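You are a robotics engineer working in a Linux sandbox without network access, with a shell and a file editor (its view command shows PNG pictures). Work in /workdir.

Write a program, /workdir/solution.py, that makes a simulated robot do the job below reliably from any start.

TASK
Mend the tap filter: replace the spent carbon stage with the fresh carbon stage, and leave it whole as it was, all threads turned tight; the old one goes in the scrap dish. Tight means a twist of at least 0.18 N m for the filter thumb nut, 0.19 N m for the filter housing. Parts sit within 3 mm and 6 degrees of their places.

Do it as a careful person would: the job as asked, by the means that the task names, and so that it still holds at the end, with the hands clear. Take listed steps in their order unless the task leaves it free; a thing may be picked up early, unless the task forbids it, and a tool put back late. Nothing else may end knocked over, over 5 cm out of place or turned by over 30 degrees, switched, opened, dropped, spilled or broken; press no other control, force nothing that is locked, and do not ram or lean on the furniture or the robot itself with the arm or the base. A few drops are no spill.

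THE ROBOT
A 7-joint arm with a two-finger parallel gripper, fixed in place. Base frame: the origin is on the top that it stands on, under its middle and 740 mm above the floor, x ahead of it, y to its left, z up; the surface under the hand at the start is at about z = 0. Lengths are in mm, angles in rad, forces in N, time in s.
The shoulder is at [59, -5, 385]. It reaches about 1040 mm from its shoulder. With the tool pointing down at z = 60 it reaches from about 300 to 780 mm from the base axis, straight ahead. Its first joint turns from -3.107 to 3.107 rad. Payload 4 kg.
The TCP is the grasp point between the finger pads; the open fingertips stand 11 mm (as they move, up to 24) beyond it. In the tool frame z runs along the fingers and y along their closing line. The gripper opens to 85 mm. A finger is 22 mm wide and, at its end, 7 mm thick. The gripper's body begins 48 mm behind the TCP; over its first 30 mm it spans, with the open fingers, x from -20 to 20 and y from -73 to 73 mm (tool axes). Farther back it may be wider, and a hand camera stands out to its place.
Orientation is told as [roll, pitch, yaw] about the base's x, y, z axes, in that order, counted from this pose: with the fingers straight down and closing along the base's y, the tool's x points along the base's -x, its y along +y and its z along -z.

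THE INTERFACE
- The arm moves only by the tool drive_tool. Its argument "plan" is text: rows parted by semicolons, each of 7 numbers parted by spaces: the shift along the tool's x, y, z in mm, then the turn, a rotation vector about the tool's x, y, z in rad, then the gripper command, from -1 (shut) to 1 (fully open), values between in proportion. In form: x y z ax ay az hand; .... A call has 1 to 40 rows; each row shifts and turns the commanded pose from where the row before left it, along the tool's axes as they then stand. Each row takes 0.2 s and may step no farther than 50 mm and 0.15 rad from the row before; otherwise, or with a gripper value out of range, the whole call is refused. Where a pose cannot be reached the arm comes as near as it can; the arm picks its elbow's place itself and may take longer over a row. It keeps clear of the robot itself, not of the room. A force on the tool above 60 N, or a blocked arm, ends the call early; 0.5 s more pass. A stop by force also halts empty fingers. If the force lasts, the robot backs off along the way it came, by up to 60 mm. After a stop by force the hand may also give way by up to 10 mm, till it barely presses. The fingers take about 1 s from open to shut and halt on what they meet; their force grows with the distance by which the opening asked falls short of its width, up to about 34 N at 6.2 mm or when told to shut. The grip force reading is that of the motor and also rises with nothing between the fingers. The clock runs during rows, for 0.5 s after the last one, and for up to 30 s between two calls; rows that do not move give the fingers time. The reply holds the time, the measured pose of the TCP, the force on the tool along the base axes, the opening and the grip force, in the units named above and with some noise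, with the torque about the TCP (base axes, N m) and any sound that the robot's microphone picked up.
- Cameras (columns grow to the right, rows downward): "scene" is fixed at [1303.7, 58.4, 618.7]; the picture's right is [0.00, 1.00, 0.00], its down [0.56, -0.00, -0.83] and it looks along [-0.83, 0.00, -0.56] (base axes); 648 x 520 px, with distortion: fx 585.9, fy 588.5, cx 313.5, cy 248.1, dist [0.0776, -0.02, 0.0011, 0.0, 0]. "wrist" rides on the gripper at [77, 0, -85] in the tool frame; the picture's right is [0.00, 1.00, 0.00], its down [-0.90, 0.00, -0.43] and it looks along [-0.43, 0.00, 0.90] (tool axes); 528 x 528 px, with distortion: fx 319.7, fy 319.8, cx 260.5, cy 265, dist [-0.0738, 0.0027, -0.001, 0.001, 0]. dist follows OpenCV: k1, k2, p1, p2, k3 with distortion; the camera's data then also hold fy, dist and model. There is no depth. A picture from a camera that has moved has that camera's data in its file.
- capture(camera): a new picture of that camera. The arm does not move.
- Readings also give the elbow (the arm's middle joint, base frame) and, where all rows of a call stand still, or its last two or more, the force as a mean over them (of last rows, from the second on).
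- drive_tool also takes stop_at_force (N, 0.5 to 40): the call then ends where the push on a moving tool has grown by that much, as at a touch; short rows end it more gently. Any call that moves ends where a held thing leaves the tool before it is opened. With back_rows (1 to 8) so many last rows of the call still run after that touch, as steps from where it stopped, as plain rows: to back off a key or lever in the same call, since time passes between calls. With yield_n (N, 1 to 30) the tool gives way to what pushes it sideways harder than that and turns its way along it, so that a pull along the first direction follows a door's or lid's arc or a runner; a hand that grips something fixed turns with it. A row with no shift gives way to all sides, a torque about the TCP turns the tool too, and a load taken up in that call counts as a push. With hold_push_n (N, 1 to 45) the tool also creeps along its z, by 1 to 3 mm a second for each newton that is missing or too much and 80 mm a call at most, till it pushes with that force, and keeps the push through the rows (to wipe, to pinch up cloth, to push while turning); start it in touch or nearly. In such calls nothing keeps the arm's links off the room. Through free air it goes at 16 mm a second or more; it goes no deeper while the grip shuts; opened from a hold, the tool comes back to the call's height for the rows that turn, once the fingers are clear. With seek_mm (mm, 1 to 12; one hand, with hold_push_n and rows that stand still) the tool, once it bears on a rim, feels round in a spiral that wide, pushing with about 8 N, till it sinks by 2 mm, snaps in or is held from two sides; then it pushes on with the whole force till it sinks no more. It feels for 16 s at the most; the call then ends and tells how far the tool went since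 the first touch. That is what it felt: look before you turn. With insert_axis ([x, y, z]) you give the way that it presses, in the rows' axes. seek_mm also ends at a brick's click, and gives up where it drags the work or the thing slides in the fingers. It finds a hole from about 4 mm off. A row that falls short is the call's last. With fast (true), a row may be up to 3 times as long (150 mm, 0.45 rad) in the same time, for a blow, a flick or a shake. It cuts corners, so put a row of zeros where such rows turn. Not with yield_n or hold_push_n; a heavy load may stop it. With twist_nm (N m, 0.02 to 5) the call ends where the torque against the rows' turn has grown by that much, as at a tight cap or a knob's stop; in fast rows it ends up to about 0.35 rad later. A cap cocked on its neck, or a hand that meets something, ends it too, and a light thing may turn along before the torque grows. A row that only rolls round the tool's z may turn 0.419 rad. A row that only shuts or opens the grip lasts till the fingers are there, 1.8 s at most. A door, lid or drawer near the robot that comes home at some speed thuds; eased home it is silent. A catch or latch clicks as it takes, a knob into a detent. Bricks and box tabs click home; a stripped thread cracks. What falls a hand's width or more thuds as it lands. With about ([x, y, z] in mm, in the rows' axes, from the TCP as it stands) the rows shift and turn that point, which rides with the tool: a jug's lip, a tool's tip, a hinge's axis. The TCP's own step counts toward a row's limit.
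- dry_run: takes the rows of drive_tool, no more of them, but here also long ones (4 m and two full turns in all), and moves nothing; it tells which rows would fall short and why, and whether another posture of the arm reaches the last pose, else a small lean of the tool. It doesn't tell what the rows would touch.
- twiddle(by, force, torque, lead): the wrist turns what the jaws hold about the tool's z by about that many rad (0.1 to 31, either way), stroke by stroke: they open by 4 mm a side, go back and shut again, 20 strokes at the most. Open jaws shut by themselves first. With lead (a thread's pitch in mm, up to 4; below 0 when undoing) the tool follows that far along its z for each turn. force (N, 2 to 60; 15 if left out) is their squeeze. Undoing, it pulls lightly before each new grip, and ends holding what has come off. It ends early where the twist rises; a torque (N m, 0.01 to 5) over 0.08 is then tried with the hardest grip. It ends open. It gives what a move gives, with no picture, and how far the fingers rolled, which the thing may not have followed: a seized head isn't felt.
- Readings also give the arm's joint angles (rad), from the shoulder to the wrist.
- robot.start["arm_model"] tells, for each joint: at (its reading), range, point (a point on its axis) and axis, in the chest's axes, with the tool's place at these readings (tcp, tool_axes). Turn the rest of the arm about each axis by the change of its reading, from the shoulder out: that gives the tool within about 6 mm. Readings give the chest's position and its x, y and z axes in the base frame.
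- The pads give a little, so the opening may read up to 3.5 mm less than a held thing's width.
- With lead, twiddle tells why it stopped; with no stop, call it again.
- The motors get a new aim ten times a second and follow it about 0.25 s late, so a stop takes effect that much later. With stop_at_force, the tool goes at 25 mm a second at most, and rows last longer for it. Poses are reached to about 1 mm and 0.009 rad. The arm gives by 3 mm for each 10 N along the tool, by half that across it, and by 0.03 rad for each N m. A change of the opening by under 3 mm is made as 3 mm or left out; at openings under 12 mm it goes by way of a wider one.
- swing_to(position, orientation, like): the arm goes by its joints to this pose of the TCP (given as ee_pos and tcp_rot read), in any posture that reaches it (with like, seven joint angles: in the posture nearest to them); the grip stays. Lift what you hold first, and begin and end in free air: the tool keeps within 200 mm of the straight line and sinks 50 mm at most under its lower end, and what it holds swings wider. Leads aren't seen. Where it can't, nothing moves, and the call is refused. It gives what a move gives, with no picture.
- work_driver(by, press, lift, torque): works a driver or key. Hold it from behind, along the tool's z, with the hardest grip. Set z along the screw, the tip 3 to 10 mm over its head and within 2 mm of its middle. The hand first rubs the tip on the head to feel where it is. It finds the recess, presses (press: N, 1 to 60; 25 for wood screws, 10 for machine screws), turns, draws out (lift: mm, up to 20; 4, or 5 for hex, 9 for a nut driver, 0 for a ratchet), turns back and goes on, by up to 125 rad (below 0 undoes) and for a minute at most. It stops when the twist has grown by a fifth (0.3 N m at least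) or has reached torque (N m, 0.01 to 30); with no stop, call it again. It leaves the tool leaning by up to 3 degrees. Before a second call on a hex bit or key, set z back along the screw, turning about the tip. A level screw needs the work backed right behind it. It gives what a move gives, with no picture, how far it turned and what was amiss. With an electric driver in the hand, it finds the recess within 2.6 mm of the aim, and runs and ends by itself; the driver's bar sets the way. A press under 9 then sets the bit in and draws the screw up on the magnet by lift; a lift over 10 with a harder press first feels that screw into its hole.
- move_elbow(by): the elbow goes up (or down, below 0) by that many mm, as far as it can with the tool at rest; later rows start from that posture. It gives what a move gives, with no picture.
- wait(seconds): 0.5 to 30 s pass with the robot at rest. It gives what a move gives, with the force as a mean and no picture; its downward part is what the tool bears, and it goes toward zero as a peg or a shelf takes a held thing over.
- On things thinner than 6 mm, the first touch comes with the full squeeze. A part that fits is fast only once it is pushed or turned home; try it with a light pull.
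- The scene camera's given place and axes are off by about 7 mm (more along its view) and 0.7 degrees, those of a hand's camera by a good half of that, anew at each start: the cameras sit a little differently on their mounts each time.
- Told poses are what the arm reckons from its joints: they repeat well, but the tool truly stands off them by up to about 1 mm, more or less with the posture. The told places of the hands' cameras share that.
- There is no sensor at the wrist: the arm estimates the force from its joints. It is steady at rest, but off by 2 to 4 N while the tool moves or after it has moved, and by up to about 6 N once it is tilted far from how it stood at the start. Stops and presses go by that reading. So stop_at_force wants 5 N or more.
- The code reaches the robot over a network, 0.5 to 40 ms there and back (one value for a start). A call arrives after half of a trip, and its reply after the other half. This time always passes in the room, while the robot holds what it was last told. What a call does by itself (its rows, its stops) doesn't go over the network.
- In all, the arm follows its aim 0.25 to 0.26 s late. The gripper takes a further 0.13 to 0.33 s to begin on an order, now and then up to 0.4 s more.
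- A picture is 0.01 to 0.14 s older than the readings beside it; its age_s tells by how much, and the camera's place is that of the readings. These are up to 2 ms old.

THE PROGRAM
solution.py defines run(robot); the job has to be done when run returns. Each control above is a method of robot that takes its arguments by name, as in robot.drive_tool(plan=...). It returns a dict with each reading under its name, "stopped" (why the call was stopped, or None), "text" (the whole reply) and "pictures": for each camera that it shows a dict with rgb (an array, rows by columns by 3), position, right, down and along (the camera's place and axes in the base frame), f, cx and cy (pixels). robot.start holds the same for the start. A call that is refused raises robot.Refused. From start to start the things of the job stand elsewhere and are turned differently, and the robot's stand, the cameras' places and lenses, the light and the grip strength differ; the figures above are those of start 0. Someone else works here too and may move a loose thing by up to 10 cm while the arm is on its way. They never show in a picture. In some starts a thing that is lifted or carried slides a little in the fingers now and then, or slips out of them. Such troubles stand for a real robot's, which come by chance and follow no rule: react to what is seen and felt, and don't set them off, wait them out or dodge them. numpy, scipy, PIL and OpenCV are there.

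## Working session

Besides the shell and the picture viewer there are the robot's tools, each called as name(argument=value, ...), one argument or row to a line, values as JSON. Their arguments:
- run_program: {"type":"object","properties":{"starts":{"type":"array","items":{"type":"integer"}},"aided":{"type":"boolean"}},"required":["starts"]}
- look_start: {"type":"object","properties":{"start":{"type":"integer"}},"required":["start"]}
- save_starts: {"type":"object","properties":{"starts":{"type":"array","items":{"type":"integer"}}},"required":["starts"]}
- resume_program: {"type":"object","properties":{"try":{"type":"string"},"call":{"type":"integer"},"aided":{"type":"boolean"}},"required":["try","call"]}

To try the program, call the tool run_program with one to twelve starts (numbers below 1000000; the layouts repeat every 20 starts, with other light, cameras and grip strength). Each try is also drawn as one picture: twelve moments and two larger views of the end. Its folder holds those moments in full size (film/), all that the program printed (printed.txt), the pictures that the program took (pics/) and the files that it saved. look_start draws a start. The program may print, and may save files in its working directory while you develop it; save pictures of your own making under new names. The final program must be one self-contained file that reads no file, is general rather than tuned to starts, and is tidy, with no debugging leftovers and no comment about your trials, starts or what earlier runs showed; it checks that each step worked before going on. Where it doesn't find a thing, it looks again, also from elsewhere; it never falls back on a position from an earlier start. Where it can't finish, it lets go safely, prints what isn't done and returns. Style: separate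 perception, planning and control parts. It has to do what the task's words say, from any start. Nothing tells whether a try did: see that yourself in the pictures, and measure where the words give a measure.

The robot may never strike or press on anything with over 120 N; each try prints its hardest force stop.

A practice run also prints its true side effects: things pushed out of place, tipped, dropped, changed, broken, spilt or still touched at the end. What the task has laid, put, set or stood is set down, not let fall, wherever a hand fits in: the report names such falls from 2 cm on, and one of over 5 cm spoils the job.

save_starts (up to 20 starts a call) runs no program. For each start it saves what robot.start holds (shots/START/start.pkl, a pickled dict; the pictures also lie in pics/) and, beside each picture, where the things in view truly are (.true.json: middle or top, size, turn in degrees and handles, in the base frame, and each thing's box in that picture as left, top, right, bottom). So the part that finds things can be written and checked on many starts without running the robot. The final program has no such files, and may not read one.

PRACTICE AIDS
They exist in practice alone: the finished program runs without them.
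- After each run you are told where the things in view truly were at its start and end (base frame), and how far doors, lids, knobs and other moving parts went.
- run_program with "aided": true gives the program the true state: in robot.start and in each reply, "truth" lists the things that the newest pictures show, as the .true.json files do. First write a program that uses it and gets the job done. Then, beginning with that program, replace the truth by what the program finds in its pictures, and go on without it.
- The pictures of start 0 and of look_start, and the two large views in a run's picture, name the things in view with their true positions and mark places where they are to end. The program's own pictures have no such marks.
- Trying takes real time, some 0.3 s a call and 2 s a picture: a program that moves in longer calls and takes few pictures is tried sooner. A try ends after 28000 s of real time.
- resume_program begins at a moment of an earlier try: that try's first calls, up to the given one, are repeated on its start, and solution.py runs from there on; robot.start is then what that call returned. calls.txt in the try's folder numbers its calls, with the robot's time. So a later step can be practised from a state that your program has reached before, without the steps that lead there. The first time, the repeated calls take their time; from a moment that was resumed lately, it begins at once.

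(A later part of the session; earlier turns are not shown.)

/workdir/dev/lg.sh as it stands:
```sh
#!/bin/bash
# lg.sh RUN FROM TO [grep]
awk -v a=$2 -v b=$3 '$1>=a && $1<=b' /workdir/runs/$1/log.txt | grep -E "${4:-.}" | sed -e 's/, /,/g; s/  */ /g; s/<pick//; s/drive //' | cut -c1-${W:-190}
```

```bash
cd /workdir && grep -H "left the tool" runs/0{16,17,22}_*/log.txt | grep -v PRINT | sed -E 's/runs\///; s/\/log.txt: */ /; s/ r \[[^]]*\]//; s/ F \[[^]]*\] tq [-0-9.]*//; s/j \[[^]]*\]//; s/: the held.*//' | cut -c1-150; grep -H "slid=True" runs/0{16,17,22}_*/log.txt | sed -E 's/runs\///; s/\/log.txt: */ /; s/ +/ /g; s/, /,/g' | cut -c1-190
```

```text
016_start10 361  485.3 drive move<travel<hover_over_rod p [531.7, 364.5, 107.3] g 14.8   stopped in row 5
022_start13 100  139.3 drive move<travel<put_aside p [447.3, 167.7, 269.1] g 0.0   stopped in row 8
022_start16 102  147.1 drive move<travel<put_aside p [640.2, -40.1, 268.6] g 0.0   stopped in row 11
022_start19 446  748.9 drive move<travel<hover_over_rod p [690.5, -211.6, 264.3] g 0.0   stopped in row 7
022_start7 478  811.5 drive move<travel<hover_over_rod p [488.2, -16.4, 270.3] g 0.8   stopped in row 7
022_start7 580  945.2 drive move<travel<put_aside p [490.6, 21.8, 161.5] g 7.0   stopped in row 6
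016_start0 301 409.1 fit_held spent carbon stage slid=True 0.91 [0.5,0.0,25.3] ax [0.006,-0.0,-1.0] was [1.9,0.4,26.1] T [758.0,172.0,127.0] tilt 1 yaw 89.0 TH [-0.4,-0.5,25.7]
016_start0 463 754.5 fit_held housing slid=True 0.75 [-0.2,0.1,130.4] ax [0.009,-0.002,-1.0] was [1.4,0.2,124.8] T [492.0,158.0,172.0] tilt 2 yaw -4.0 TH [-0.3,-0.6,130.6]
016_start1 258 347.5 fit_held thumb nut slid=True 0.78 [-1.1,-0.1,16.5] ax [0.057,-0.0,-0.998] was [0.0,0.0,25.0] T [432.0,52.0,41.0] tilt 0 yaw 135.0 TH [-0.7,-0.2,15.9]
016_start1 336 442.0 fit_held fresh carbon stage slid=True 0.97 [0.1,-0.0,40.6] ax [0.008,-0.0,-1.0] was [-0.0,-0.1,25.7] T [443.0,201.0,116.0] tilt 1 yaw -46.0 TH [0.1,0.3,41.2]
016_start1 696 1149.7 fit_held thumb nut slid=True 0.68 [0.9,0.0,23.3] ax [-0.004,-0.008,-1.0] was [0.0,0.2,25.6] T [444.0,210.0,128.0] tilt 1 yaw 37.0 TH [0.6,-0.2,25.1]
016_start10 258 354.0 fit_held thumb nut slid=True 0.82 [-0.1,0.1,21.6] ax [0.021,-0.0,-1.0] was [0.0,0.0,25.0] T [424.0,135.0,34.0] tilt 0 yaw 133.0 TH [-0.2,0.3,22.8]
016_start10 313 422.8 fit_held spent carbon stage slid=True 0.90 [0.2,0.1,25.9] ax [0.005,0.001,-1.0] was [1.6,0.3,27.0] T [606.0,581.0,133.0] tilt 17 yaw 76.0 TH [-2.8,2.3,26.4]
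016_start11 255 348.4 fit_held thumb nut slid=True 0.82 [-0.9,0.1,23.2] ax [0.038,0.0,-0.999] was [0.0,0.0,25.0] T [487.0,-216.0,33.0] tilt 0 yaw -151.0 TH [-0.8,0.7,23.3]
016_start11 307 414.1 fit_held spent carbon stage slid=True 0.92 [-1.0,0.1,25.2] ax [0.012,0.003,-1.0] was [0.5,0.3,25.9] T [342.0,-35.0,127.0] tilt 0 yaw 76.0 TH [-1.6,-0.1,25.9]
016_start9 323 445.2 fit_held spent carbon stage slid=True 0.87 [-0.0,0.0,24.7] ax [0.008,-0.004,-1.0] was [1.5,0.3,25.5] T [344.0,-120.0,126.0] tilt 0 yaw 129.0 TH [1.4,0.6,25.7]
017_start1 103 140.8 fit_held housing slid=True 0.90 [2.3,-0.0,133.7] ax [-0.014,-0.0,-1.0] was [0.0,0.0,125.0] T [473.0,4.0,75.0] tilt 1 yaw 13.0 TH [0.2,0.2,133.4]
017_start1 253 357.8 fit_held thumb nut slid=True 0.76 [0.0,0.0,20.9] ax [0.039,0.0,-0.999] was [0.0,0.0,25.0] T [571.0,128.0,36.0] tilt 0 yaw 68.0 TH [-0.5,0.1,21.0]
017_start1 331 450.5 fit_held fresh carbon stage slid=True 0.75 [-0.5,-0.6,39.3] ax [0.023,-0.005,-1.0] was [-0.4,0.0,25.9] T [440.0,197.0,124.0] tilt 3 yaw -47.0 TH [-1.3,-0.0,39.6]
017_start4 314 442.0 fit_held spent carbon stage slid=True 0.84 [0.8,-0.2,25.4] ax [0.011,0.002,-1.0] was [2.2,-0.5,26.3] T [374.0,23.0,127.0] tilt 0 yaw 126.0 TH [0.6,-0.6,26.1]
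017_start5 271 382.7 fit_held thumb nut slid=True 0.76 [-0.2,-0.0,18.4] ax [0.033,0.0,-0.999] was [0.0,0.0,25.0] T [551.0,268.0,38.0] tilt 1 yaw -90.0 TH [-0.6,0.3,18.5]
022_start12 316 439.2 fit_held spent carbon stage slid=True 0.94 [0.5,-0.1,25.8] ax [0.008,-0.0,-1.0] was [1.9,-0.3,26.8] T [738.0,274.0,129.0] tilt 6 yaw 113.0 TH [-1.9,-0.6,26.8]
022_start17 306 432.4 fit_held spent carbon stage slid=True 0.94 [-0.1,0.0,25.4] ax [0.011,-0.002,-1.0] was [1.2,-0.2,26.4] T [552.0,596.0,131.0] tilt 11 yaw 170.0 TH [-1.6,-1.1,25.9]
022_start18 244 348.9 fit_held thumb nut slid=True 0.78 [-1.3,0.1,16.8] ax [0.059,0.0,-0.998] was [0.0,0.0,25.0] T [512.0,136.0,40.0] tilt 0 yaw 180.0 TH [0.3,-0.0,16.1]
022_start18 362 496.2 fit_held sediment stage slid=True 0.84 [0.4,-0.1,26.7] ax [0.004,0.0,-1.0] was [-0.0,0.1,25.6] T [456.0,274.0,136.0] tilt 1 yaw -30.0 TH [0.1,0.7,27.8]
022_start19 309 435.3 fit_held spent carbon stage slid=True 0.87 [-0.0,-0.0,25.3] ax [0.007,-0.0,-1.0] was [1.4,-0.2,26.1] T [563.0,-37.0,126.0] tilt 0 yaw 151.0 TH [0.2,0.1,26.2]
022_start5 302 427.4 fit_held spent carbon stage slid=True 0.88 [0.3,-0.1,26.0] ax [0.0,0.004,-1.0] was [2.4,-0.2,26.8] T [188.0,190.0,129.0] tilt 6 yaw 171.0 TH [1.6,0.6,27.0]
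022_start5 454 752.9 fit_held housing slid=True 0.81 [-0.4,0.4,130.2] ax [-0.005,-0.004,-1.0] was [-0.6,0.4,126.0] T [418.0,206.0,180.0] tilt 0 yaw -116.0 TH [-0.9,0.4,130.3]
022_start5 467 770.8 fit_held housing slid=True 0.82 [0.2,0.3,136.6] ax [-0.01,-0.004,-1.0] was [-0.4,0.4,130.2] T [464.0,400.0,78.0] tilt 1 yaw 169.0 TH [-0.5,1.1,136.1]
022_start6 94 139.8 fit_held housing slid=True 0.84 [1.0,-0.1,131.3] ax [-0.009,0.0,-1.0] was [0.0,0.0,125.0] T [484.0,-116.0,77.0] tilt 0 yaw 48.0 TH [0.1,0.1,131.7]
022_start6 304 423.9 fit_held spent carbon stage slid=True 0.85 [-0.1,-0.0,25.3] ax [0.009,-0.0,-1.0] was [1.6,-0.1,25.9] T [703.0,403.0,131.0] tilt 11 yaw -166.0 TH [-0.7,-2.6,26.0]
022_start6 382 518.7 fit_held thumb nut slid=True 0.78 [-0.4,0.0,24.7] ax [0.041,-0.0,-0.999] was [0.2,0.0,25.1] T [518.0,74.0,134.0] tilt 0 yaw 105.0 TH [-0.1,-0.1,24.7]
022_start6 388 526.5 fit_held thumb nut slid=True 0.82 [-1.0,-0.0,23.3] ax [0.057,-0.0,-0.998] was [-0.4,0.0,24.7] T [564.0,216.0,34.0] tilt 3 yaw 105.0 TH [-0.3,-0.1,23.3]
022_start7 272 392.9 fit_held thumb nut slid=True 0.81 [-1.4,-0.1,24.4] ax [0.081,0.0,-0.997] was [0.0,0.0,25.0] T [504.0,-223.0,33.0] tilt 0 yaw 58.0 TH [-0.4,0.5,24.0]
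022_start7 324 469.1 fit_held spent carbon stage slid=True 0.90 [0.3,0.0,25.0] ax [0.014,-0.005,-1.0] was [2.0,0.3,25.9] T [328.0,-210.0,126.0] tilt 0 yaw 0.0 TH [0.3,0.5,26.0]
022_start7 559 915.5 fit_held housing slid=True 0.90 [-65.9,-0.6,51.1] ax [0.865,0.008,-0.501] was [-66.3,-0.6,51.8] T [499.0,-4.0,55.0] tilt 90 yaw 21.0 TH [13.2,-1.3,72.6]
022_start7 609 988.0 fit_held housing slid=True 0.90 [-52.4,-0.9,66.8] ax [0.706,0.009,-0.708] was [-53.3,-0.9,68.7] T [499.0,-5.0,86.0] tilt 1 yaw -52.0 TH [-52.2,-0.2,67.0]
```

```bash
cd /workdir && W=215 dev/lg.sh 022_start7 478 625 "PRINT|fit_held|take \[|lower_onto (T|F)|track housing|move<travel<put_aside|feel<take|lower_and" | sed 's/ax \[0.0,0.0,1.0\]//; s/ tq [-0-9.]*//; s/ F \[[^]]*\]//; s/stopped in.*//; s/<travel//' | cut -c1-175; echo; W=215 dev/lg.sh 022_start8 110 150 "PRINT|fit_held|take \[|lower_onto (T|F)|track housing|put_aside|feel<take|lower_and" | sed 's/ax \[0.0,0.0,1.0\]//; s/ tq [-0-9.]*//; s/ F \[[^]]*\]//; s/stopped in.*//; s/<travel//' | cut -c1-175
```

```text
 478 811.5 PRINT Housing: 
 494 831.3 track housing True (0.74,0.74) [488.4,-51.1,28.5] ax [0.022,-1.0,0.0] T [490.0,-109.0,30.0] tilt 90 yaw -179.0
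 496 835.6 feel<take p [490.7,-133.6,39.9] r [0.0,-0.529,1.595] g 78.4 j [0.1,-0.5] {'stop_at_force': 9.0}
 502 840.8 take [-65.7,-1.8,51.8] ax [0.864,0.022,-0.504]
 502 840.8 PRINT Housing: there is no free place to set it down.
 504 843.2 wait rest<is_holding<lower_and_open p [490.6,-133.6,40.1] r [0.0,-0.528,1.595] g 58.9 j [0.1,-0.5] 
 505 844.3 feel<lower_and_open<let_go p [490.5,-133.6,40.1] r [0.0,-0.527,1.595] g 58.9 j [0.1,-0.5] {'stop_at_force': 6.0} 
 520 862.7 track housing True (0.74,0.74) [491.6,-51.2,28.5] ax [0.02,-1.0,0.0] T [493.0,-109.0,30.0] tilt 90 yaw -179.0
 522 866.2 feel<take p [493.2,-133.0,39.8] r [0.0,-0.524,1.597] g 78.0 j [0.0,-0.5] {'stop_at_force': 9.0}
 528 871.2 take [-65.6,-1.0,51.1] ax [0.866,0.013,-0.5]
 528 871.2 PRINT Housing: there is no free place to set it down.
 530 873.7 wait rest<is_holding<lower_and_open p [493.2,-133.0,39.9] r [0.0,-0.524,1.597] g 58.5 j [0.0,-0.5] 
 531 874.7 feel<lower_and_open<let_go p [493.1,-133.1,39.9] r [0.0,-0.524,1.595] g 58.5 j [0.0,-0.5] {'stop_at_force': 6.0} 
 546 892.9 track housing True (0.76,0.76) [489.9,-51.5,28.5] ax [0.021,-1.0,0.0] T [491.0,-110.0,29.0] tilt 90 yaw -179.0
 548 896.2 feel<take p [491.4,-134.0,40.0] r [0.002,-0.522,1.593] g 78.4 j [-0.0,-0.6] {'stop_at_force': 9.0}
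 554 901.5 take [-66.3,-0.6,51.8] ax [0.867,0.008,-0.499]
 555 904.2 move<put_aside p [491.4,-133.6,226.2] r [0.002,-0.52,1.593] g 58.5 j [0.0,-0.7] 
 556 912.3 move<put_aside p [491.3,18.9,225.1] r [0.016,-0.524,-1.21] g 58.5 j [-0.3,0.8] 
 557 914.5 move<put_aside p [490.5,19.4,65.7] r [0.014,-0.524,-1.203] g 58.5 j [-0.1,0.3] 
 559 915.5 fit_held housing slid=True 0.90 [-65.9,-0.6,51.1] ax [0.865,0.008,-0.501] was [-66.3,-0.6,51.8] T [499.0,-4.0,55.0] tilt 90 yaw 21.0 TH [13.2,-1.3,72.6]
 561 920.4 lower_onto True goal [491.3,18.5,40.7] at [491.2,18.7,40.6]
 565 924.0 track housing True (0.74,0.74) [521.3,-58.0,29.1] ax [-0.359,0.933,0.003] T [500.0,-4.0,29.0] tilt 90 yaw 21.0
 571 934.8 track housing True (0.77,0.77) [521.6,-57.5,29.1] ax [-0.362,0.932,0.003] T [500.0,-4.0,29.0] tilt 90 yaw 21.0
 573 938.1 feel<take p [490.5,21.7,39.7] r [-0.002,0.784,1.939] g 78.8 j [0.6,-2.5] {'stop_at_force': 9.0}
 579 943.1 take [52.8,0.2,67.8] ax [-0.707,-0.003,-0.707]
 580 945.2 move<put_aside p [490.6,21.8,161.5] r [0.003,0.785,1.943] g 7.0 j [0.6,-2.3] 
 580 945.2 PRINT Housing: 
 596 968.7 track housing True (0.8,0.8) [350.9,-93.9,28.5] ax [0.03,1.0,0.0] T [352.0,-35.0,30.0] tilt 90 yaw -2.0
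 598 972.2 feel<take p [353.5,-9.0,39.4] r [-0.004,-0.787,-1.597] g 78.0 j [-0.1,-0.1] {'stop_at_force': 9.0}
 604 977.2 take [-53.3,-0.9,68.7] ax [0.708,0.009,-0.706]
 605 979.9 move<put_aside p [352.5,-8.7,237.9] r [0.007,-0.782,-1.607] g 58.1 j [-0.2,0.3] 
 606 985.2 move<put_aside p [490.4,0.9,236.4] r [0.012,0.787,2.621] g 58.1 j [0.2,-2.9] 
 607 986.9 move<put_aside p [490.4,0.8,111.5] r [0.011,0.787,2.62] g 58.1 j [-0.5,-3.1] 
 609 988.0 fit_held housing slid=True 0.90 [-52.4,-0.9,66.8] ax [0.706,0.009,-0.708] was [-53.3,-0.9,68.7] T [499.0,-5.0,86.0] tilt 1 yaw -52.0 TH [-52.2,-0.2,67.0]
 611 992.7 lower_onto True goal [491.2,1.0,84.3] at [491.1,1.1,84.9]
 615 996.4 track housing True (0.97,0.97) [499.8,-4.6,0.0]  T [500.0,-5.0,59.0] tilt 0 yaw -52.0
 622 1006.0 track housing True (0.81,0.81) [500.1,-5.4,0.0]  T [500.0,-5.0,59.0] tilt 0 yaw -52.0
 624 1009.5 feel<take p [499.9,-5.0,124.1] r [0.0,0.0,-3.138] g 55.4 j [-0.7,-0.7] {'stop_at_force': 9.0}

 110 153.0 feel<lower_onto<put_aside p [616.2,-128.0,137.5] r [-0.002,-0.002,2.36] g 35.1 j [0.3,-0.3] {'stop_at_force': 6.0} 
 110 153.0 lower_onto False goal [616.0,-128.0,125.0] at [616.2,-128.0,137.5]
 111 154.8 move<put_aside p [615.3,-128.2,269.4] r [-0.003,0.0,2.36] g 35.1 j [0.4,-0.4] 
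 112 156.7 move<put_aside p [683.7,-24.4,267.4] r [0.0,0.0,3.135] g 35.1 j [0.2,0.1] 
 113 158.4 move<put_aside p [684.7,-24.0,149.6] r [-0.002,0.002,-3.14] g 35.1 j [0.2,0.1] 
 114 159.5 wait rest<from_hand<put_aside p [684.7,-24.0,149.9] r [0.0,0.002,-3.14] g 35.1 j [0.2,0.1] 
 115 159.5 PIC 21 from_hand<put_aside<<module>
 115 159.5 fit_held housing slid=False 0.56 [0.0,0.0,125.0] ax [0.0,0.0,-1.0] was [0.0,0.0,125.0] T [684.0,-24.0,71.0] tilt 0 yaw 79.0 TH [-1.0,-0.0,137.4]
 116 160.9 feel<lower_onto<put_aside p [684.2,-24.7,137.5] r [-0.002,0.002,-3.14] g 35.1 j [0.2,0.1] {'stop_at_force': 7.0}
 117 162.1 feel<lower_onto<put_aside p [684.4,-24.7,137.5] r [0.0,0.0,-3.14] g 35.1 j [0.2,0.1] {'stop_at_force': 6.0} 
 117 162.1 lower_onto False goal [684.0,-24.0,125.0] at [684.4,-24.7,137.5]
 118 163.8 move<put_aside p [683.4,-25.3,268.5] r [0.0,0.0,-3.141] g 35.1 j [0.2,0.1] 
 119 165.0 move<put_aside p [660.5,20.2,269.0] r [0.0,0.002,-3.141] g 35.1 j [0.2,0.0] 
 120 166.7 move<put_aside p [660.4,20.0,150.2] r [-0.002,0.002,-3.14] g 35.1 j [0.1,0.1] 
 121 167.7 wait rest<from_hand<put_aside p [660.2,20.1,150.4] r [0.0,0.002,-3.14] g 35.1 j [0.2,0.1] 
 122 167.7 PIC 22 from_hand<put_aside<<module>
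 122 167.7 fit_held housing slid=False 0.54 [0.0,0.0,125.0] ax [0.0,0.0,-1.0] was [0.0,0.0,125.0] T [660.0,20.0,71.0] tilt 0 yaw 79.0 TH [-0.5,0.1,137.9]
 123 169.2 feel<lower_onto<put_aside p [660.1,20.3,137.5] r [0.0,0.002,-3.14] g 35.1 j [0.1,0.1] {'stop_at_force': 7.0}
 124 170.4 feel<lower_onto<put_aside p [660.3,20.3,137.5] r [0.0,0.0,-3.14] g 35.1 j [0.1,0.1] {'stop_at_force': 6.0} 
 124 170.4 lower_onto False goal [660.0,20.0,125.0] at [660.3,20.3,137.5]
 124 170.4 PRINT Housing: there is no free place to set it down.
 126 173.3 move<put_aside p [659.3,20.8,268.9] r [0.002,-0.004,3.136] g 35.1 j [0.2,0.0] 
 127 178.4 move<put_aside p [587.6,-427.8,269.5] r [-0.002,0.0,2.358] g 35.1 j [0.3,-0.0] 
 128 180.2 move<put_aside p [588.2,-427.3,151.2] r [0.0,0.002,2.358] g 35.1 j [0.3,0.0] 
 129 181.2 wait rest<from_hand<put_aside p [587.9,-427.2,151.0] r [0.0,0.0,2.358] g 35.1 j [0.3,0.0] 
 130 181.2 PIC 23 from_hand<put_aside<let_go
 130 181.2 fit_held housing slid=False 0.53 [0.0,0.0,125.0] ax [0.0,0.0,-1.0] was [0.0,0.0,125.0] T [588.0,-427.0,72.0] tilt 0 yaw 34.0 TH [-0.1,-0.2,137.5]
 131 182.6 feel<lower_onto<put_aside p [587.3,-427.7,137.3] r [0.0,0.0,2.358] g 35.1 j [0.3,0.0] {'stop_at_force': 7.0}
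 132 183.8 feel<lower_onto<put_aside p [587.3,-427.6,137.3] r [0.0,0.0,2.358] g 35.1 j [0.3,0.0] {'stop_at_force': 6.0} 
 132 183.8 lower_onto False goal [588.0,-428.0,125.0] at [587.3,-427.6,137.3]
 133 185.6 move<put_aside p [586.6,-428.5,268.6] r [0.002,0.002,2.349] g 35.1 j [0.3,-0.0] 
 134 189.8 move<put_aside p [392.2,-134.8,268.1] r [0.002,0.0,2.882] g 35.1 j [0.2,0.2] 
 135 191.5 move<put_aside p [391.9,-136.1,149.2] r [0.002,-0.002,2.88] g 35.1 j [0.1,0.3] 
 136 192.5 wait rest<from_hand<put_aside p [392.0,-136.0,149.5] r [0.002,0.0,2.88] g 35.1 j [0.1,0.3] 
 137 192.5 PIC 24 from_hand<put_aside<let_go
 137 192.5 fit_held housing slid=False 0.57 [0.0,0.0,125.0] ax [0.0,0.0,-1.0] was [0.0,0.0,125.0] T [392.0,-136.0,71.0] tilt 0 yaw 64.0 TH [-0.0,-0.3,137.0]
 138 193.9 feel<lower_onto<put_aside p [391.5,-136.2,137.3] r [0.0,0.0,2.88] g 35.1 j [0.1,0.3] {'stop_at_force': 7.0}
 139 194.9 feel<lower_onto<put_aside p [391.7,-136.2,137.4] r [0.002,-0.002,2.88] g 35.1 j [0.1,0.3] {'stop_at_force': 6.0} 
 139 194.9 lower_onto False goal [392.0,-136.0,125.0] at [391.7,-136.2,137.4]
 140 196.7 move<put_aside p [392.0,-136.1,269.3] r [0.0,0.0,2.88] g 35.1 j [0.2,0.2] 
 141 200.8 move<put_aside p [592.9,123.6,269.5] r [0.002,0.007,-2.885] g 35.1 j [-0.0,0.0] 
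 142 202.6 move<put_aside p [592.2,123.7,150.1] r [0.0,0.005,-2.876] g 35.1 j [-0.0,0.0] 
 143 203.6 wait rest<from_hand<put_aside p [592.0,123.7,150.3] r [0.0,0.004,-2.876] g 35.1 j [-0.0,0.0] 
 144 203.6 PIC 25 from_hand<put_aside<let_go
 144 203.6 fit_held housing slid=False 0.55 [0.0,0.0,125.0] ax [0.0,0.0,-1.0] was [0.0,0.0,125.0] T [592.0,124.0,72.0] tilt 0 yaw 94.0 TH [-0.5,-0.3,136.8]
 145 205.0 feel<lower_onto<put_aside p [592.4,123.8,137.3] r [0.0,0.004,-2.876] g 35.1 j [-0.0,0.0] {'stop_at_force': 7.0}
 146 206.2 feel<lower_onto<put_aside p [592.4,123.8,137.2] r [0.0,0.002,-2.876] g 35.1 j [-0.0,0.0] {'stop_at_force': 6.0} 
 146 206.2 lower_onto False goal [592.0,124.0,125.0] at [592.4,123.8,137.2]
 147 208.0 move<put_aside p [592.4,123.9,268.9] r [0.0,0.003,-2.876] g 35.1 j [-0.0,0.0] 
 148 213.8 move<put_aside p [577.7,-375.8,268.1] r [0.002,-0.007,2.093] g 35.1 j [0.3,-0.3] 
 149 215.5 move<put_aside p [578.7,-376.5,150.4] r [0.004,0.001,2.094] g 35.1 j [0.3,-0.3] 
 150 216.5 wait rest<from_hand<put_aside p [578.4,-376.4,149.9] r [0.005,0.0,2.094] g 35.1 j [0.3,-0.3] 
```

View /workdir/runs/022_start16/film.png

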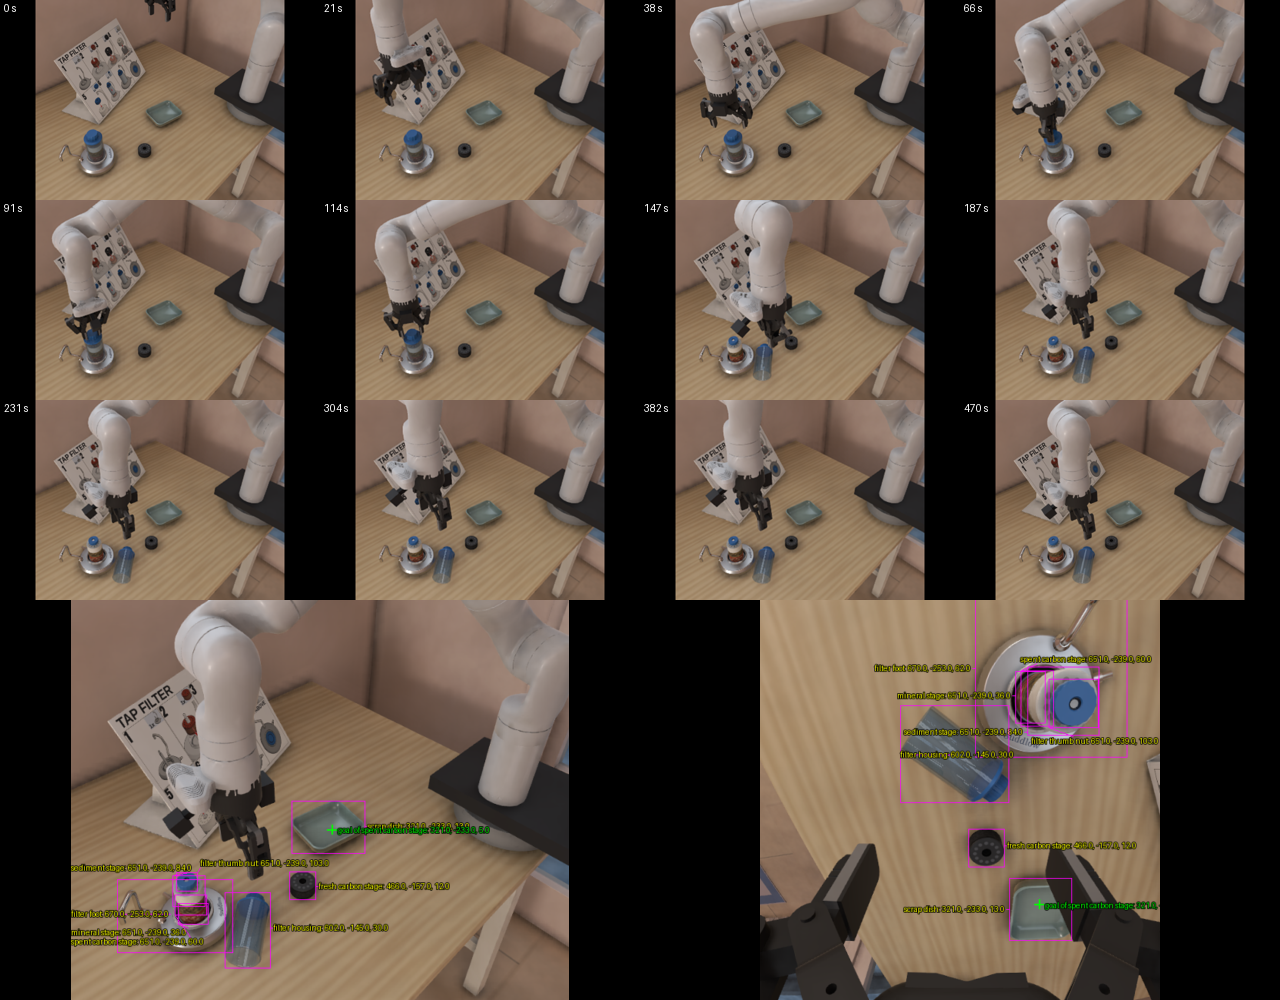

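```bash
cd /workdir && wc -l dev/src/*.py && cat dev/src/a_head.py dev/src/b_things.py dev/src/c_view.py
```

```text
  110 dev/src/a_head.py
  116 dev/src/b_things.py
  200 dev/src/c_view.py
  158 dev/src/d_find.py
  299 dev/src/e_plan.py
  130 dev/src/f_arm.py
  531 dev/src/g_job.py
 1544 total
"""Replace the spent carbon stage of the tap filter and close the filter again.

The file has four parts: what is known of the things, perception, planning and
control. The job at the end of the file puts them together. Lengths are in mm,
angles in rad, in the robot's base frame.
"""
import math
from contextlib import suppress
from dataclasses import dataclass
from functools import lru_cache, partial
from itertools import chain

import cv2
import numpy as np
from scipy import ndimage
from scipy.optimize import least_squares
from scipy.spatial.transform import Rotation

UP = np.array([0.0, 0.0, 1.0])


def unit(vector):
    return vector / np.linalg.norm(vector, axis=-1, keepdims=True)


def turn(rotation_vector):
    return Rotation.from_rotvec(rotation_vector).as_matrix()


def turn_between(a, b):
    """The shortest rotation that takes the direction a to the direction b."""
    normal = np.cross(a, b)
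    size = np.linalg.norm(normal)
    if size < 1e-9:
        return np.eye(3) if a @ b > 0 else turn([math.pi, 0, 0])
    return turn(normal / size * math.atan2(size, a @ b))


def wrap(angle):
    return (angle + math.pi) % math.tau - math.pi


def heading(angle):
    return np.array([math.cos(angle), math.sin(angle), 0.0])


def circle(radius, z, count):
    angle = np.linspace(0, math.tau, count, endpoint=False)
    return np.column_stack([radius * np.cos(angle), radius * np.sin(angle), np.full(count, z)])


def dots_along(corners, spacing):
    """Evenly spaced points on the line through these corners."""
    corners = np.asarray(corners, float)
    return np.vstack([np.linspace(a, b, math.ceil(np.linalg.norm(b - a) / spacing) + 1)
                      for a, b in zip(corners, corners[1:])])


def at_height(place, z):
    return np.array([place[0], place[1], z], float)


def apart(a, b):
    """Distance between two places, seen from above."""
    return math.hypot(a[0] - b[0], a[1] - b[1])


@dataclass
class Frame:
    """A position with three axes (the columns of axes)."""
    origin: np.ndarray
    axes: np.ndarray

    @classmethod
    def along(cls, origin, axis=UP):
        return cls(np.array(origin, float), turn_between(UP, axis))

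    @property
    def axis(self):
        return self.axes[:, 2]

    @property
    def tilt(self):
        return math.acos(np.clip(self.axis[2], -1, 1))

    def shifted(self, shift):
        return Frame(self.origin + shift, self.axes)

    def turned(self, rotation_vector, pivot):
        rotation = turn(rotation_vector)
        return Frame(pivot + rotation @ (self.origin - pivot), rotation @ self.axes)

    def inverse(self):
        return Frame(-self.origin @ self.axes, self.axes.T)

    def to_world(self, points):
        return np.asarray(points, float) @ self.axes.T + self.origin

    def to_local(self, points):
        return (np.asarray(points, float) - self.origin) @ self.axes

    def carry(self, local):
        """The frame that is given in this one, in the world."""
        return Frame(self.to_world(local.origin), self.axes @ local.axes)

    def relate(self, other):
        """The other frame, given in this one."""
        return self.inverse().carry(other)


# ----------------------------------------------------------------------------
# What is known of the things
# ----------------------------------------------------------------------------

@dataclass(frozen=True)
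class Shape:
    """A round body. Its frame lies in the middle of its underside, z along its axis."""
    solids: tuple       # (radius, low, high): cylinders that fill it
    rings: tuple        # (radius, z): circular edges
    walls: tuple = ()   # (radius, low, high): sides that show as straight edges

    @property
    def radius(self):
        return max(radius for radius, _, _ in self.solids)

    @property
    def height(self):
        return max(high for _, _, high in self.solids)

    def corners(self):
        return np.vstack([circle(radius, z, 24) for radius, *ends in self.solids for z in ends])


@dataclass(frozen=True)
class Grip:
    height: float       # of the gripped point on the part's axis
    depth: float        # how far that point lies beyond the TCP
    width: float        # the opening that the fingers then read


@dataclass(frozen=True)
class Thread:
    pitch: float
    turn: float         # from where it takes to where it is tight

    def rise(self, angle):
        return self.pitch * angle / math.tau


@dataclass(frozen=True)
class Part:
    name: str
    shape: Shape
    colour: tuple
    patch: tuple        # (radius, z) of a circle within the coloured portion
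    seat: float         # height of its underside in the closed filter
    end_grip: Grip
    side_grip: Grip
    thread: Thread = None


# Limits of log(red / green), log(blue / green) and log(brightness), counted from the table's wood.
USUAL_WOOD = (0.15, -0.23, 4.85)
WOOD = ((-0.045, 0.03), (-0.07, 0.03), (-0.8, 0.45))
BLUE = ((-1.6, -0.33), (0.42, 1.5), (-2.0, 0.6))
TEAL = ((-0.42, -0.185), (0.1, 0.33), (-0.7, 0.5))
BLACK = ((-0.3, -0.02), (0.1, 0.42), (-2.6, -0.45))
WHITE = ((-0.2, -0.02), (0.08, 0.32), (-0.15, 0.9))
OLIVE = ((-0.03, 0.25), (-0.5, -0.07), (-1.6, -0.2))

STAGE = Shape(solids=((24, 0.5, 22.5), (22.5, 0, 24)),
              rings=((24.3, 22.7), (6.7, 24), (24.3, 0.3), (6.7, 0)), walls=((24.4, 1, 22),))
STAGE_GRIP = Grip(14, 12, 47.7)
NUT_GRIP = Grip(9, 16, 31.2)
FRESH = Part("fresh carbon stage", STAGE, BLACK, (11, 20), 48, STAGE_GRIP, STAGE_GRIP)
SPENT = Part("spent carbon stage", STAGE, OLIVE, (11, 20), 48, STAGE_GRIP, STAGE_GRIP)
SEDIMENT = Part("sediment stage", STAGE, WHITE, (11, 20), 72, STAGE_GRIP, STAGE_GRIP)
NUT = Part("thumb nut",
           Shape(solids=((15.2, 3.6, 14), (14.8, 14, 15), (12, 0, 4)),
                 rings=((15.1, 14.9), (4.35, 15), (15.3, 3.6), (4.35, 0)), walls=((15.5, 3, 15),)),
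           BLUE, (10, 12), 96, NUT_GRIP, NUT_GRIP, Thread(1.25, 37.7))
HOUSING = Part("housing",
               Shape(solids=((29.5, 0, 97), (27, 97, 101), (16.6, 101, 117)),
                     rings=((16.75, 117.3), (29.8, 96.8)), walls=((29.8, 8, 95), (18.2, 103, 117))),
               BLUE, (11, 108), 24, Grip(110, 15, 36), Grip(75, 14, 59), Thread(3.0, 12.6))

FOOT = Shape(solids=((58, 0, 22),), rings=((58.5, 22), (35.25, 31.5), (31.75, 31)))
CLOSED_FILTER = Part("filter",
                     Shape(solids=FOOT.solids + tuple((radius, low + HOUSING.seat, high + HOUSING.seat)
                                                      for radius, low, high in HOUSING.shape.solids),
                           rings=((16.75, 141.3), (29.8, 120.9), (58.5, 22))),
                     BLUE, (20, 123), 0, HOUSING.end_grip, HOUSING.side_grip)
MINERAL_TOP = 48
ROD_TOP = 108
CORE = Shape(solids=((24, 22, MINERAL_TOP), (5, 22, 95), (3.5, 22, ROD_TOP)), rings=())
# Middle lines of the two pipes, in the foot's frame, whose x points to the spout.
SPOUT = ((54, 0, 22), (81, 0, 55), (84, 0, 108), (87, 6, 119), (102, 42, 118), (104, 47, 96))
INLET = ((34, -50, 16), (46, -68, 16))
DISH_HALF_SIZE = (65, 55)
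DISH_FLOOR, DISH_RIM = 5, 25

SHOULDER = np.array([60.0, 0.0, 385.0])
WRIST_BEHIND_TCP = 310
WRIST_REACH = (265, 722)
WIDEST_GAP = 85
POINTING_DOWN = np.diag([-1.0, 1.0, -1.0])


def finger_boxes(gap):
    """Boxes (low corner, high corner) in the tool's frame that cover the fingers."""
    tip = np.interp(gap, [0, 35, 48, 60, 72, 85], [24, 22.5, 21, 19, 16, 11])
    boxes = []
    for side in (-1, 1):
        for half_x, near, far, back, front in ((11.5, 0, 8, -18, tip), (15, 5, 19, -30, tip - 6),
                                               (21, 2, 45, -75, -13)):
            low, high = sorted((side * (gap / 2 + near), side * (gap / 2 + far)))
            boxes.append(((-half_x, low, back), (half_x, high, front)))
    return boxes


PALM_BOX = ((-24, -75, -80), (24, 75, -46))
WRIST_BOXES = (((-42, -48, -360), (42, 48, -78)),
               ((50, -28, -130), (103, 28, -62)),
               ((-60, -28, -145), (-40, 28, -106)))


# ----------------------------------------------------------------------------
# Perception
# ----------------------------------------------------------------------------

EDGE_STRENGTH = 0.05


def camera_frame(picture):
    return Frame(np.array(picture["position"], float),
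                 np.array([picture["right"], picture["down"], picture["along"]], float).T)


class View:
    """One picture, with its camera's geometry and its colours relative to the table."""

    def __init__(self, picture, told=None, mount=None, tool=None, gap=None):
        self.told = told or camera_frame(picture)
        self.mount = np.zeros(6) if mount is None else mount
        self.tool, self.gap = tool, gap
        self.focal = np.array([picture["f"], picture.get("fy", picture["f"])], float)
        self.centre = np.array([picture["cx"], picture["cy"]], float)
        self.distortion = np.array(picture.get("dist", np.zeros(5)), float)
        rgb = np.asarray(picture["rgb"], np.float32)
        self.size = np.array(rgb.shape[1::-1])
        self.smooth = cv2.GaussianBlur(rgb, (0, 0), 0.8)
        self.colour = self._colours()

    def camera(self, mount=None):
        """The camera's frame: the told one, shifted and turned by the mounting error."""
        mount = self.mount if mount is None else mount
        return self.told.carry(Frame(mount[:3], turn(mount[3:])))

    def project(self, points, mount=None):
        local = self.camera(mount).to_local(points)
        flat = np.clip(local[..., :2] / np.maximum(local[..., 2:], 1.0), -1.6, 1.6)
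        x, y = flat[..., 0], flat[..., 1]
        k1, k2, p1, p2, k3 = self.distortion
        r2 = x * x + y * y
        radial = 1 + r2 * (k1 + r2 * (k2 + r2 * k3))
        bent = np.stack([x * radial + 2 * p1 * x * y + p2 * (r2 + 2 * x * x),
                         y * radial + p1 * (r2 + 2 * y * y) + 2 * p2 * x * y], -1)
        return bent * self.focal + self.centre

    def scale_at(self, point):
        """Pixels to the millimetre at that point."""
        return self.focal[0] / max(self.camera().to_local(point)[2], 1.0)

    def shows(self, points, margin=3):
        """Which points lie in the picture and are not behind the gripper."""
        pixels = self.project(points)
        shown = np.all((pixels >= margin) & (pixels < self.size - margin), axis=-1)
        if self.tool is None:
            return shown
        eye = self.tool.to_local(self.camera().origin)
        way = self.tool.to_local(points[shown]) - eye
        way[np.abs(way) < 1e-6] = 1e-6
        hidden = np.zeros(len(way), bool)
        for low, high in np.array([PALM_BOX, *finger_boxes(self.gap)]):
            a, b = (low - 1 - eye) / way, (high + 1 - eye) / way
            enter, leave = np.minimum(a, b).max(-1), np.maximum(a, b).min(-1)
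            hidden |= (enter < leave) & (enter < 1) & (leave > 0)
        shown[shown] = ~hidden
        return shown

    def sees(self, colour, points):
        """Which of the points show that colour."""
        pixels = np.clip(np.rint(self.project(points)).astype(int), 0, self.size - 1)
        found = self.colour[pixels[..., 1], pixels[..., 0]]
        low, high = np.array(colour, np.float32).T
        return np.all((found >= low) & (found <= high), axis=-1)

    def _colours(self):
        """Red over green, blue over green and brightness, as logarithms counted from the wood's."""
        log = np.log(cv2.GaussianBlur(self.smooth, (0, 0), 0.9) + 4)
        colour = np.dstack([log[..., 0] - log[..., 1], log[..., 2] - log[..., 1], log.mean(-1)])
        sample = colour[::5, ::5].reshape(-1, 3)
        sample = sample[(sample[:, 0] > 0) & (sample[:, 1] < -0.1) & (sample[:, 2] > 3.8)]
        if len(sample) < 100:
            return colour - np.array(USUAL_WOOD, np.float32)
        # Wood is the yellowest large surface: walls and floor are redder.
        yellowness = -sample[:, 1] - 0.5 * sample[:, 0]
        wood = np.median(sample[yellowness >= np.percentile(yellowness, 70)], axis=0)
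        for _ in range(4):
            near = np.linalg.norm(sample[:, :2] - wood[:2], axis=1) < 0.04
            wood = np.median(sample[near], axis=0) if near.any() else wood
        return colour - wood


def behind(points, eye, bodies):
    """Which points are hidden from the eye by the bodies, each a (shape, pose)."""
    steps = np.arange(1.0, 130.0, 2.5)[:, None, None]
    samples = points + steps * unit(eye - points)
    hidden = np.zeros(len(points), bool)
    for shape, pose in bodies:
        local = pose.to_local(samples)
        radius, z = np.hypot(local[..., 0], local[..., 1]), local[..., 2]
        for r, low, high in shape.solids:
            hidden |= ((radius < r - 0.3) & (z > low + 0.2) & (z < high - 0.2)).any(0)
    return hidden


def outline(view, shape, pose, others=()):
    """Visible points on the shape's edges (in its own frame) and their normals in the picture."""
    eye = view.camera().origin
    points, tangents = [], []
    for radius, z in shape.rings:
        points.append(circle(radius, z, int(np.clip(3 * radius, 20, 90))))
        tangents.append(np.cross(UP, points[-1]) / radius)
    x, y, _ = pose.to_local(eye)
    for radius, low, high in shape.walls:
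        if math.hypot(x, y) > 2 * radius:
            z = np.arange(low + 2, high - 1, 2.5)
            for side in (-1, 1):
                angle = math.atan2(y, x) + side * math.acos(radius / math.hypot(x, y))
                points.append(radius * heading(angle) + z[:, None] * UP)
                tangents.append(np.tile(UP, (len(z), 1)))
    points, tangents = np.vstack(points), np.vstack(tangents)
    world = pose.to_world(points)
    keep = view.shows(world, margin=6) & ~behind(world, eye, [(shape, pose), *others])
    along = unit(view.project(pose.to_world(points + 0.2 * tangents)) - view.project(world) + 1e-9)
    return points[keep], np.column_stack([-along[keep, 1], along[keep, 0]])


def find_edges(view, pixels, normals, reach):
    """For each pixel: the offset of the best colour edge along its normal, and the edge's strength."""
    step = 0.5
    offsets = np.arange(-reach - 1.5, reach + 1.51, step)
    profile = 0
    for aside in (-1.2, 0.0, 1.2):
        start = pixels + aside * np.column_stack([normals[:, 1], -normals[:, 0]])
        grid = (start[:, None] + offsets[:, None] * normals[:, None]).astype(np.float32)
        profile = profile + cv2.remap(view.smooth, grid[..., 0], grid[..., 1], cv2.INTER_CUBIC,
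                                      borderMode=cv2.BORDER_REPLICATE) / 3
    level = profile.mean(axis=(1, 2))[:, None] + 40
    strength = np.linalg.norm(profile[:, 2:] - profile[:, :-2], axis=-1) / level
    before, here, after = strength[:, :-2], strength[:, 1:-1], strength[:, 2:]
    offsets = offsets[2:-2]
    worth = np.where((here >= before) & (here > after), here, 0) * np.exp(-0.5 * (offsets / reach) ** 2)
    rows, best = np.arange(len(pixels)), worth.argmax(1)
    a, b, c = before[rows, best], here[rows, best], after[rows, best]
    fine = np.clip(0.5 * (a - c) / np.minimum(a - 2 * b + c, -1e-6), -0.5, 0.5)
    return offsets[best] + fine * step, np.where(worth[rows, best] > 0, b, 0)


@dataclass
class Fit:
    pose: Frame
    support: float      # share of the outline that lies on edges of the pictures
    mount: np.ndarray


def fit_shape(views, shape, pose, spread, axes=np.eye(3), others=(), mount_spread=None,
              reaches=(4.0, 2.5, 1.5, 1.5)):
    """Pull the shape's outline onto the pictures' edges.

    spread tells how far the pose may be off: three shifts and three turns along the
    given axes, 0 where it is fixed. With mount_spread the hand camera's mounting
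    error is fitted too.
    """
    spread = np.concatenate([spread, np.zeros(6) if mount_spread is None else mount_spread])
    free = np.flatnonzero(spread)
    mount = views[0].mount.copy()

    def unpack(values):
        change = np.zeros(12)
        change[free] = values * spread[free]
        moved = Frame(pose.origin + axes @ change[:3], turn(axes @ change[3:6]) @ pose.axes)
        return moved, None if mount_spread is None else mount + change[6:]

    def misses(values, marks):
        moved, fitted = unpack(values)
        return np.concatenate([((view.project(moved.to_world(points), fitted) - goals) * normals).sum(1)
                               for view, points, normals, goals in marks])

    values, support = np.zeros(len(free)), 0.0
    for reach in reaches:
        moved, fitted = unpack(values)
        marks, strengths = [], []
        for view in views:
            points, normals = outline(view, shape, moved, others)
            if len(points):
                pixels = view.project(moved.to_world(points), fitted)
                offsets, strength = find_edges(view, pixels, normals, reach)
                marks.append((view, points, normals, pixels + offsets[:, None] * normals))
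                strengths.append(strength)
        if sum(map(len, strengths)) < 15:
            return Fit(pose, 0.0, mount)
        strength = np.concatenate(strengths)
        weight = strength ** 2 / (strength ** 2 + EDGE_STRENGTH ** 2)

        def residuals(trial):
            miss = misses(trial, marks) / (0.3 * reach)
            return np.concatenate([np.sqrt(weight * np.log1p(miss ** 2)) * np.sign(miss), trial])

        values = least_squares(residuals, values, max_nfev=15).x
        support = float(np.mean((np.abs(misses(values, marks)) < 1.0) & (strength > EDGE_STRENGTH / 2)))
    moved, fitted = unpack(values)
    return Fit(moved, support, mount if fitted is None else fitted)
```

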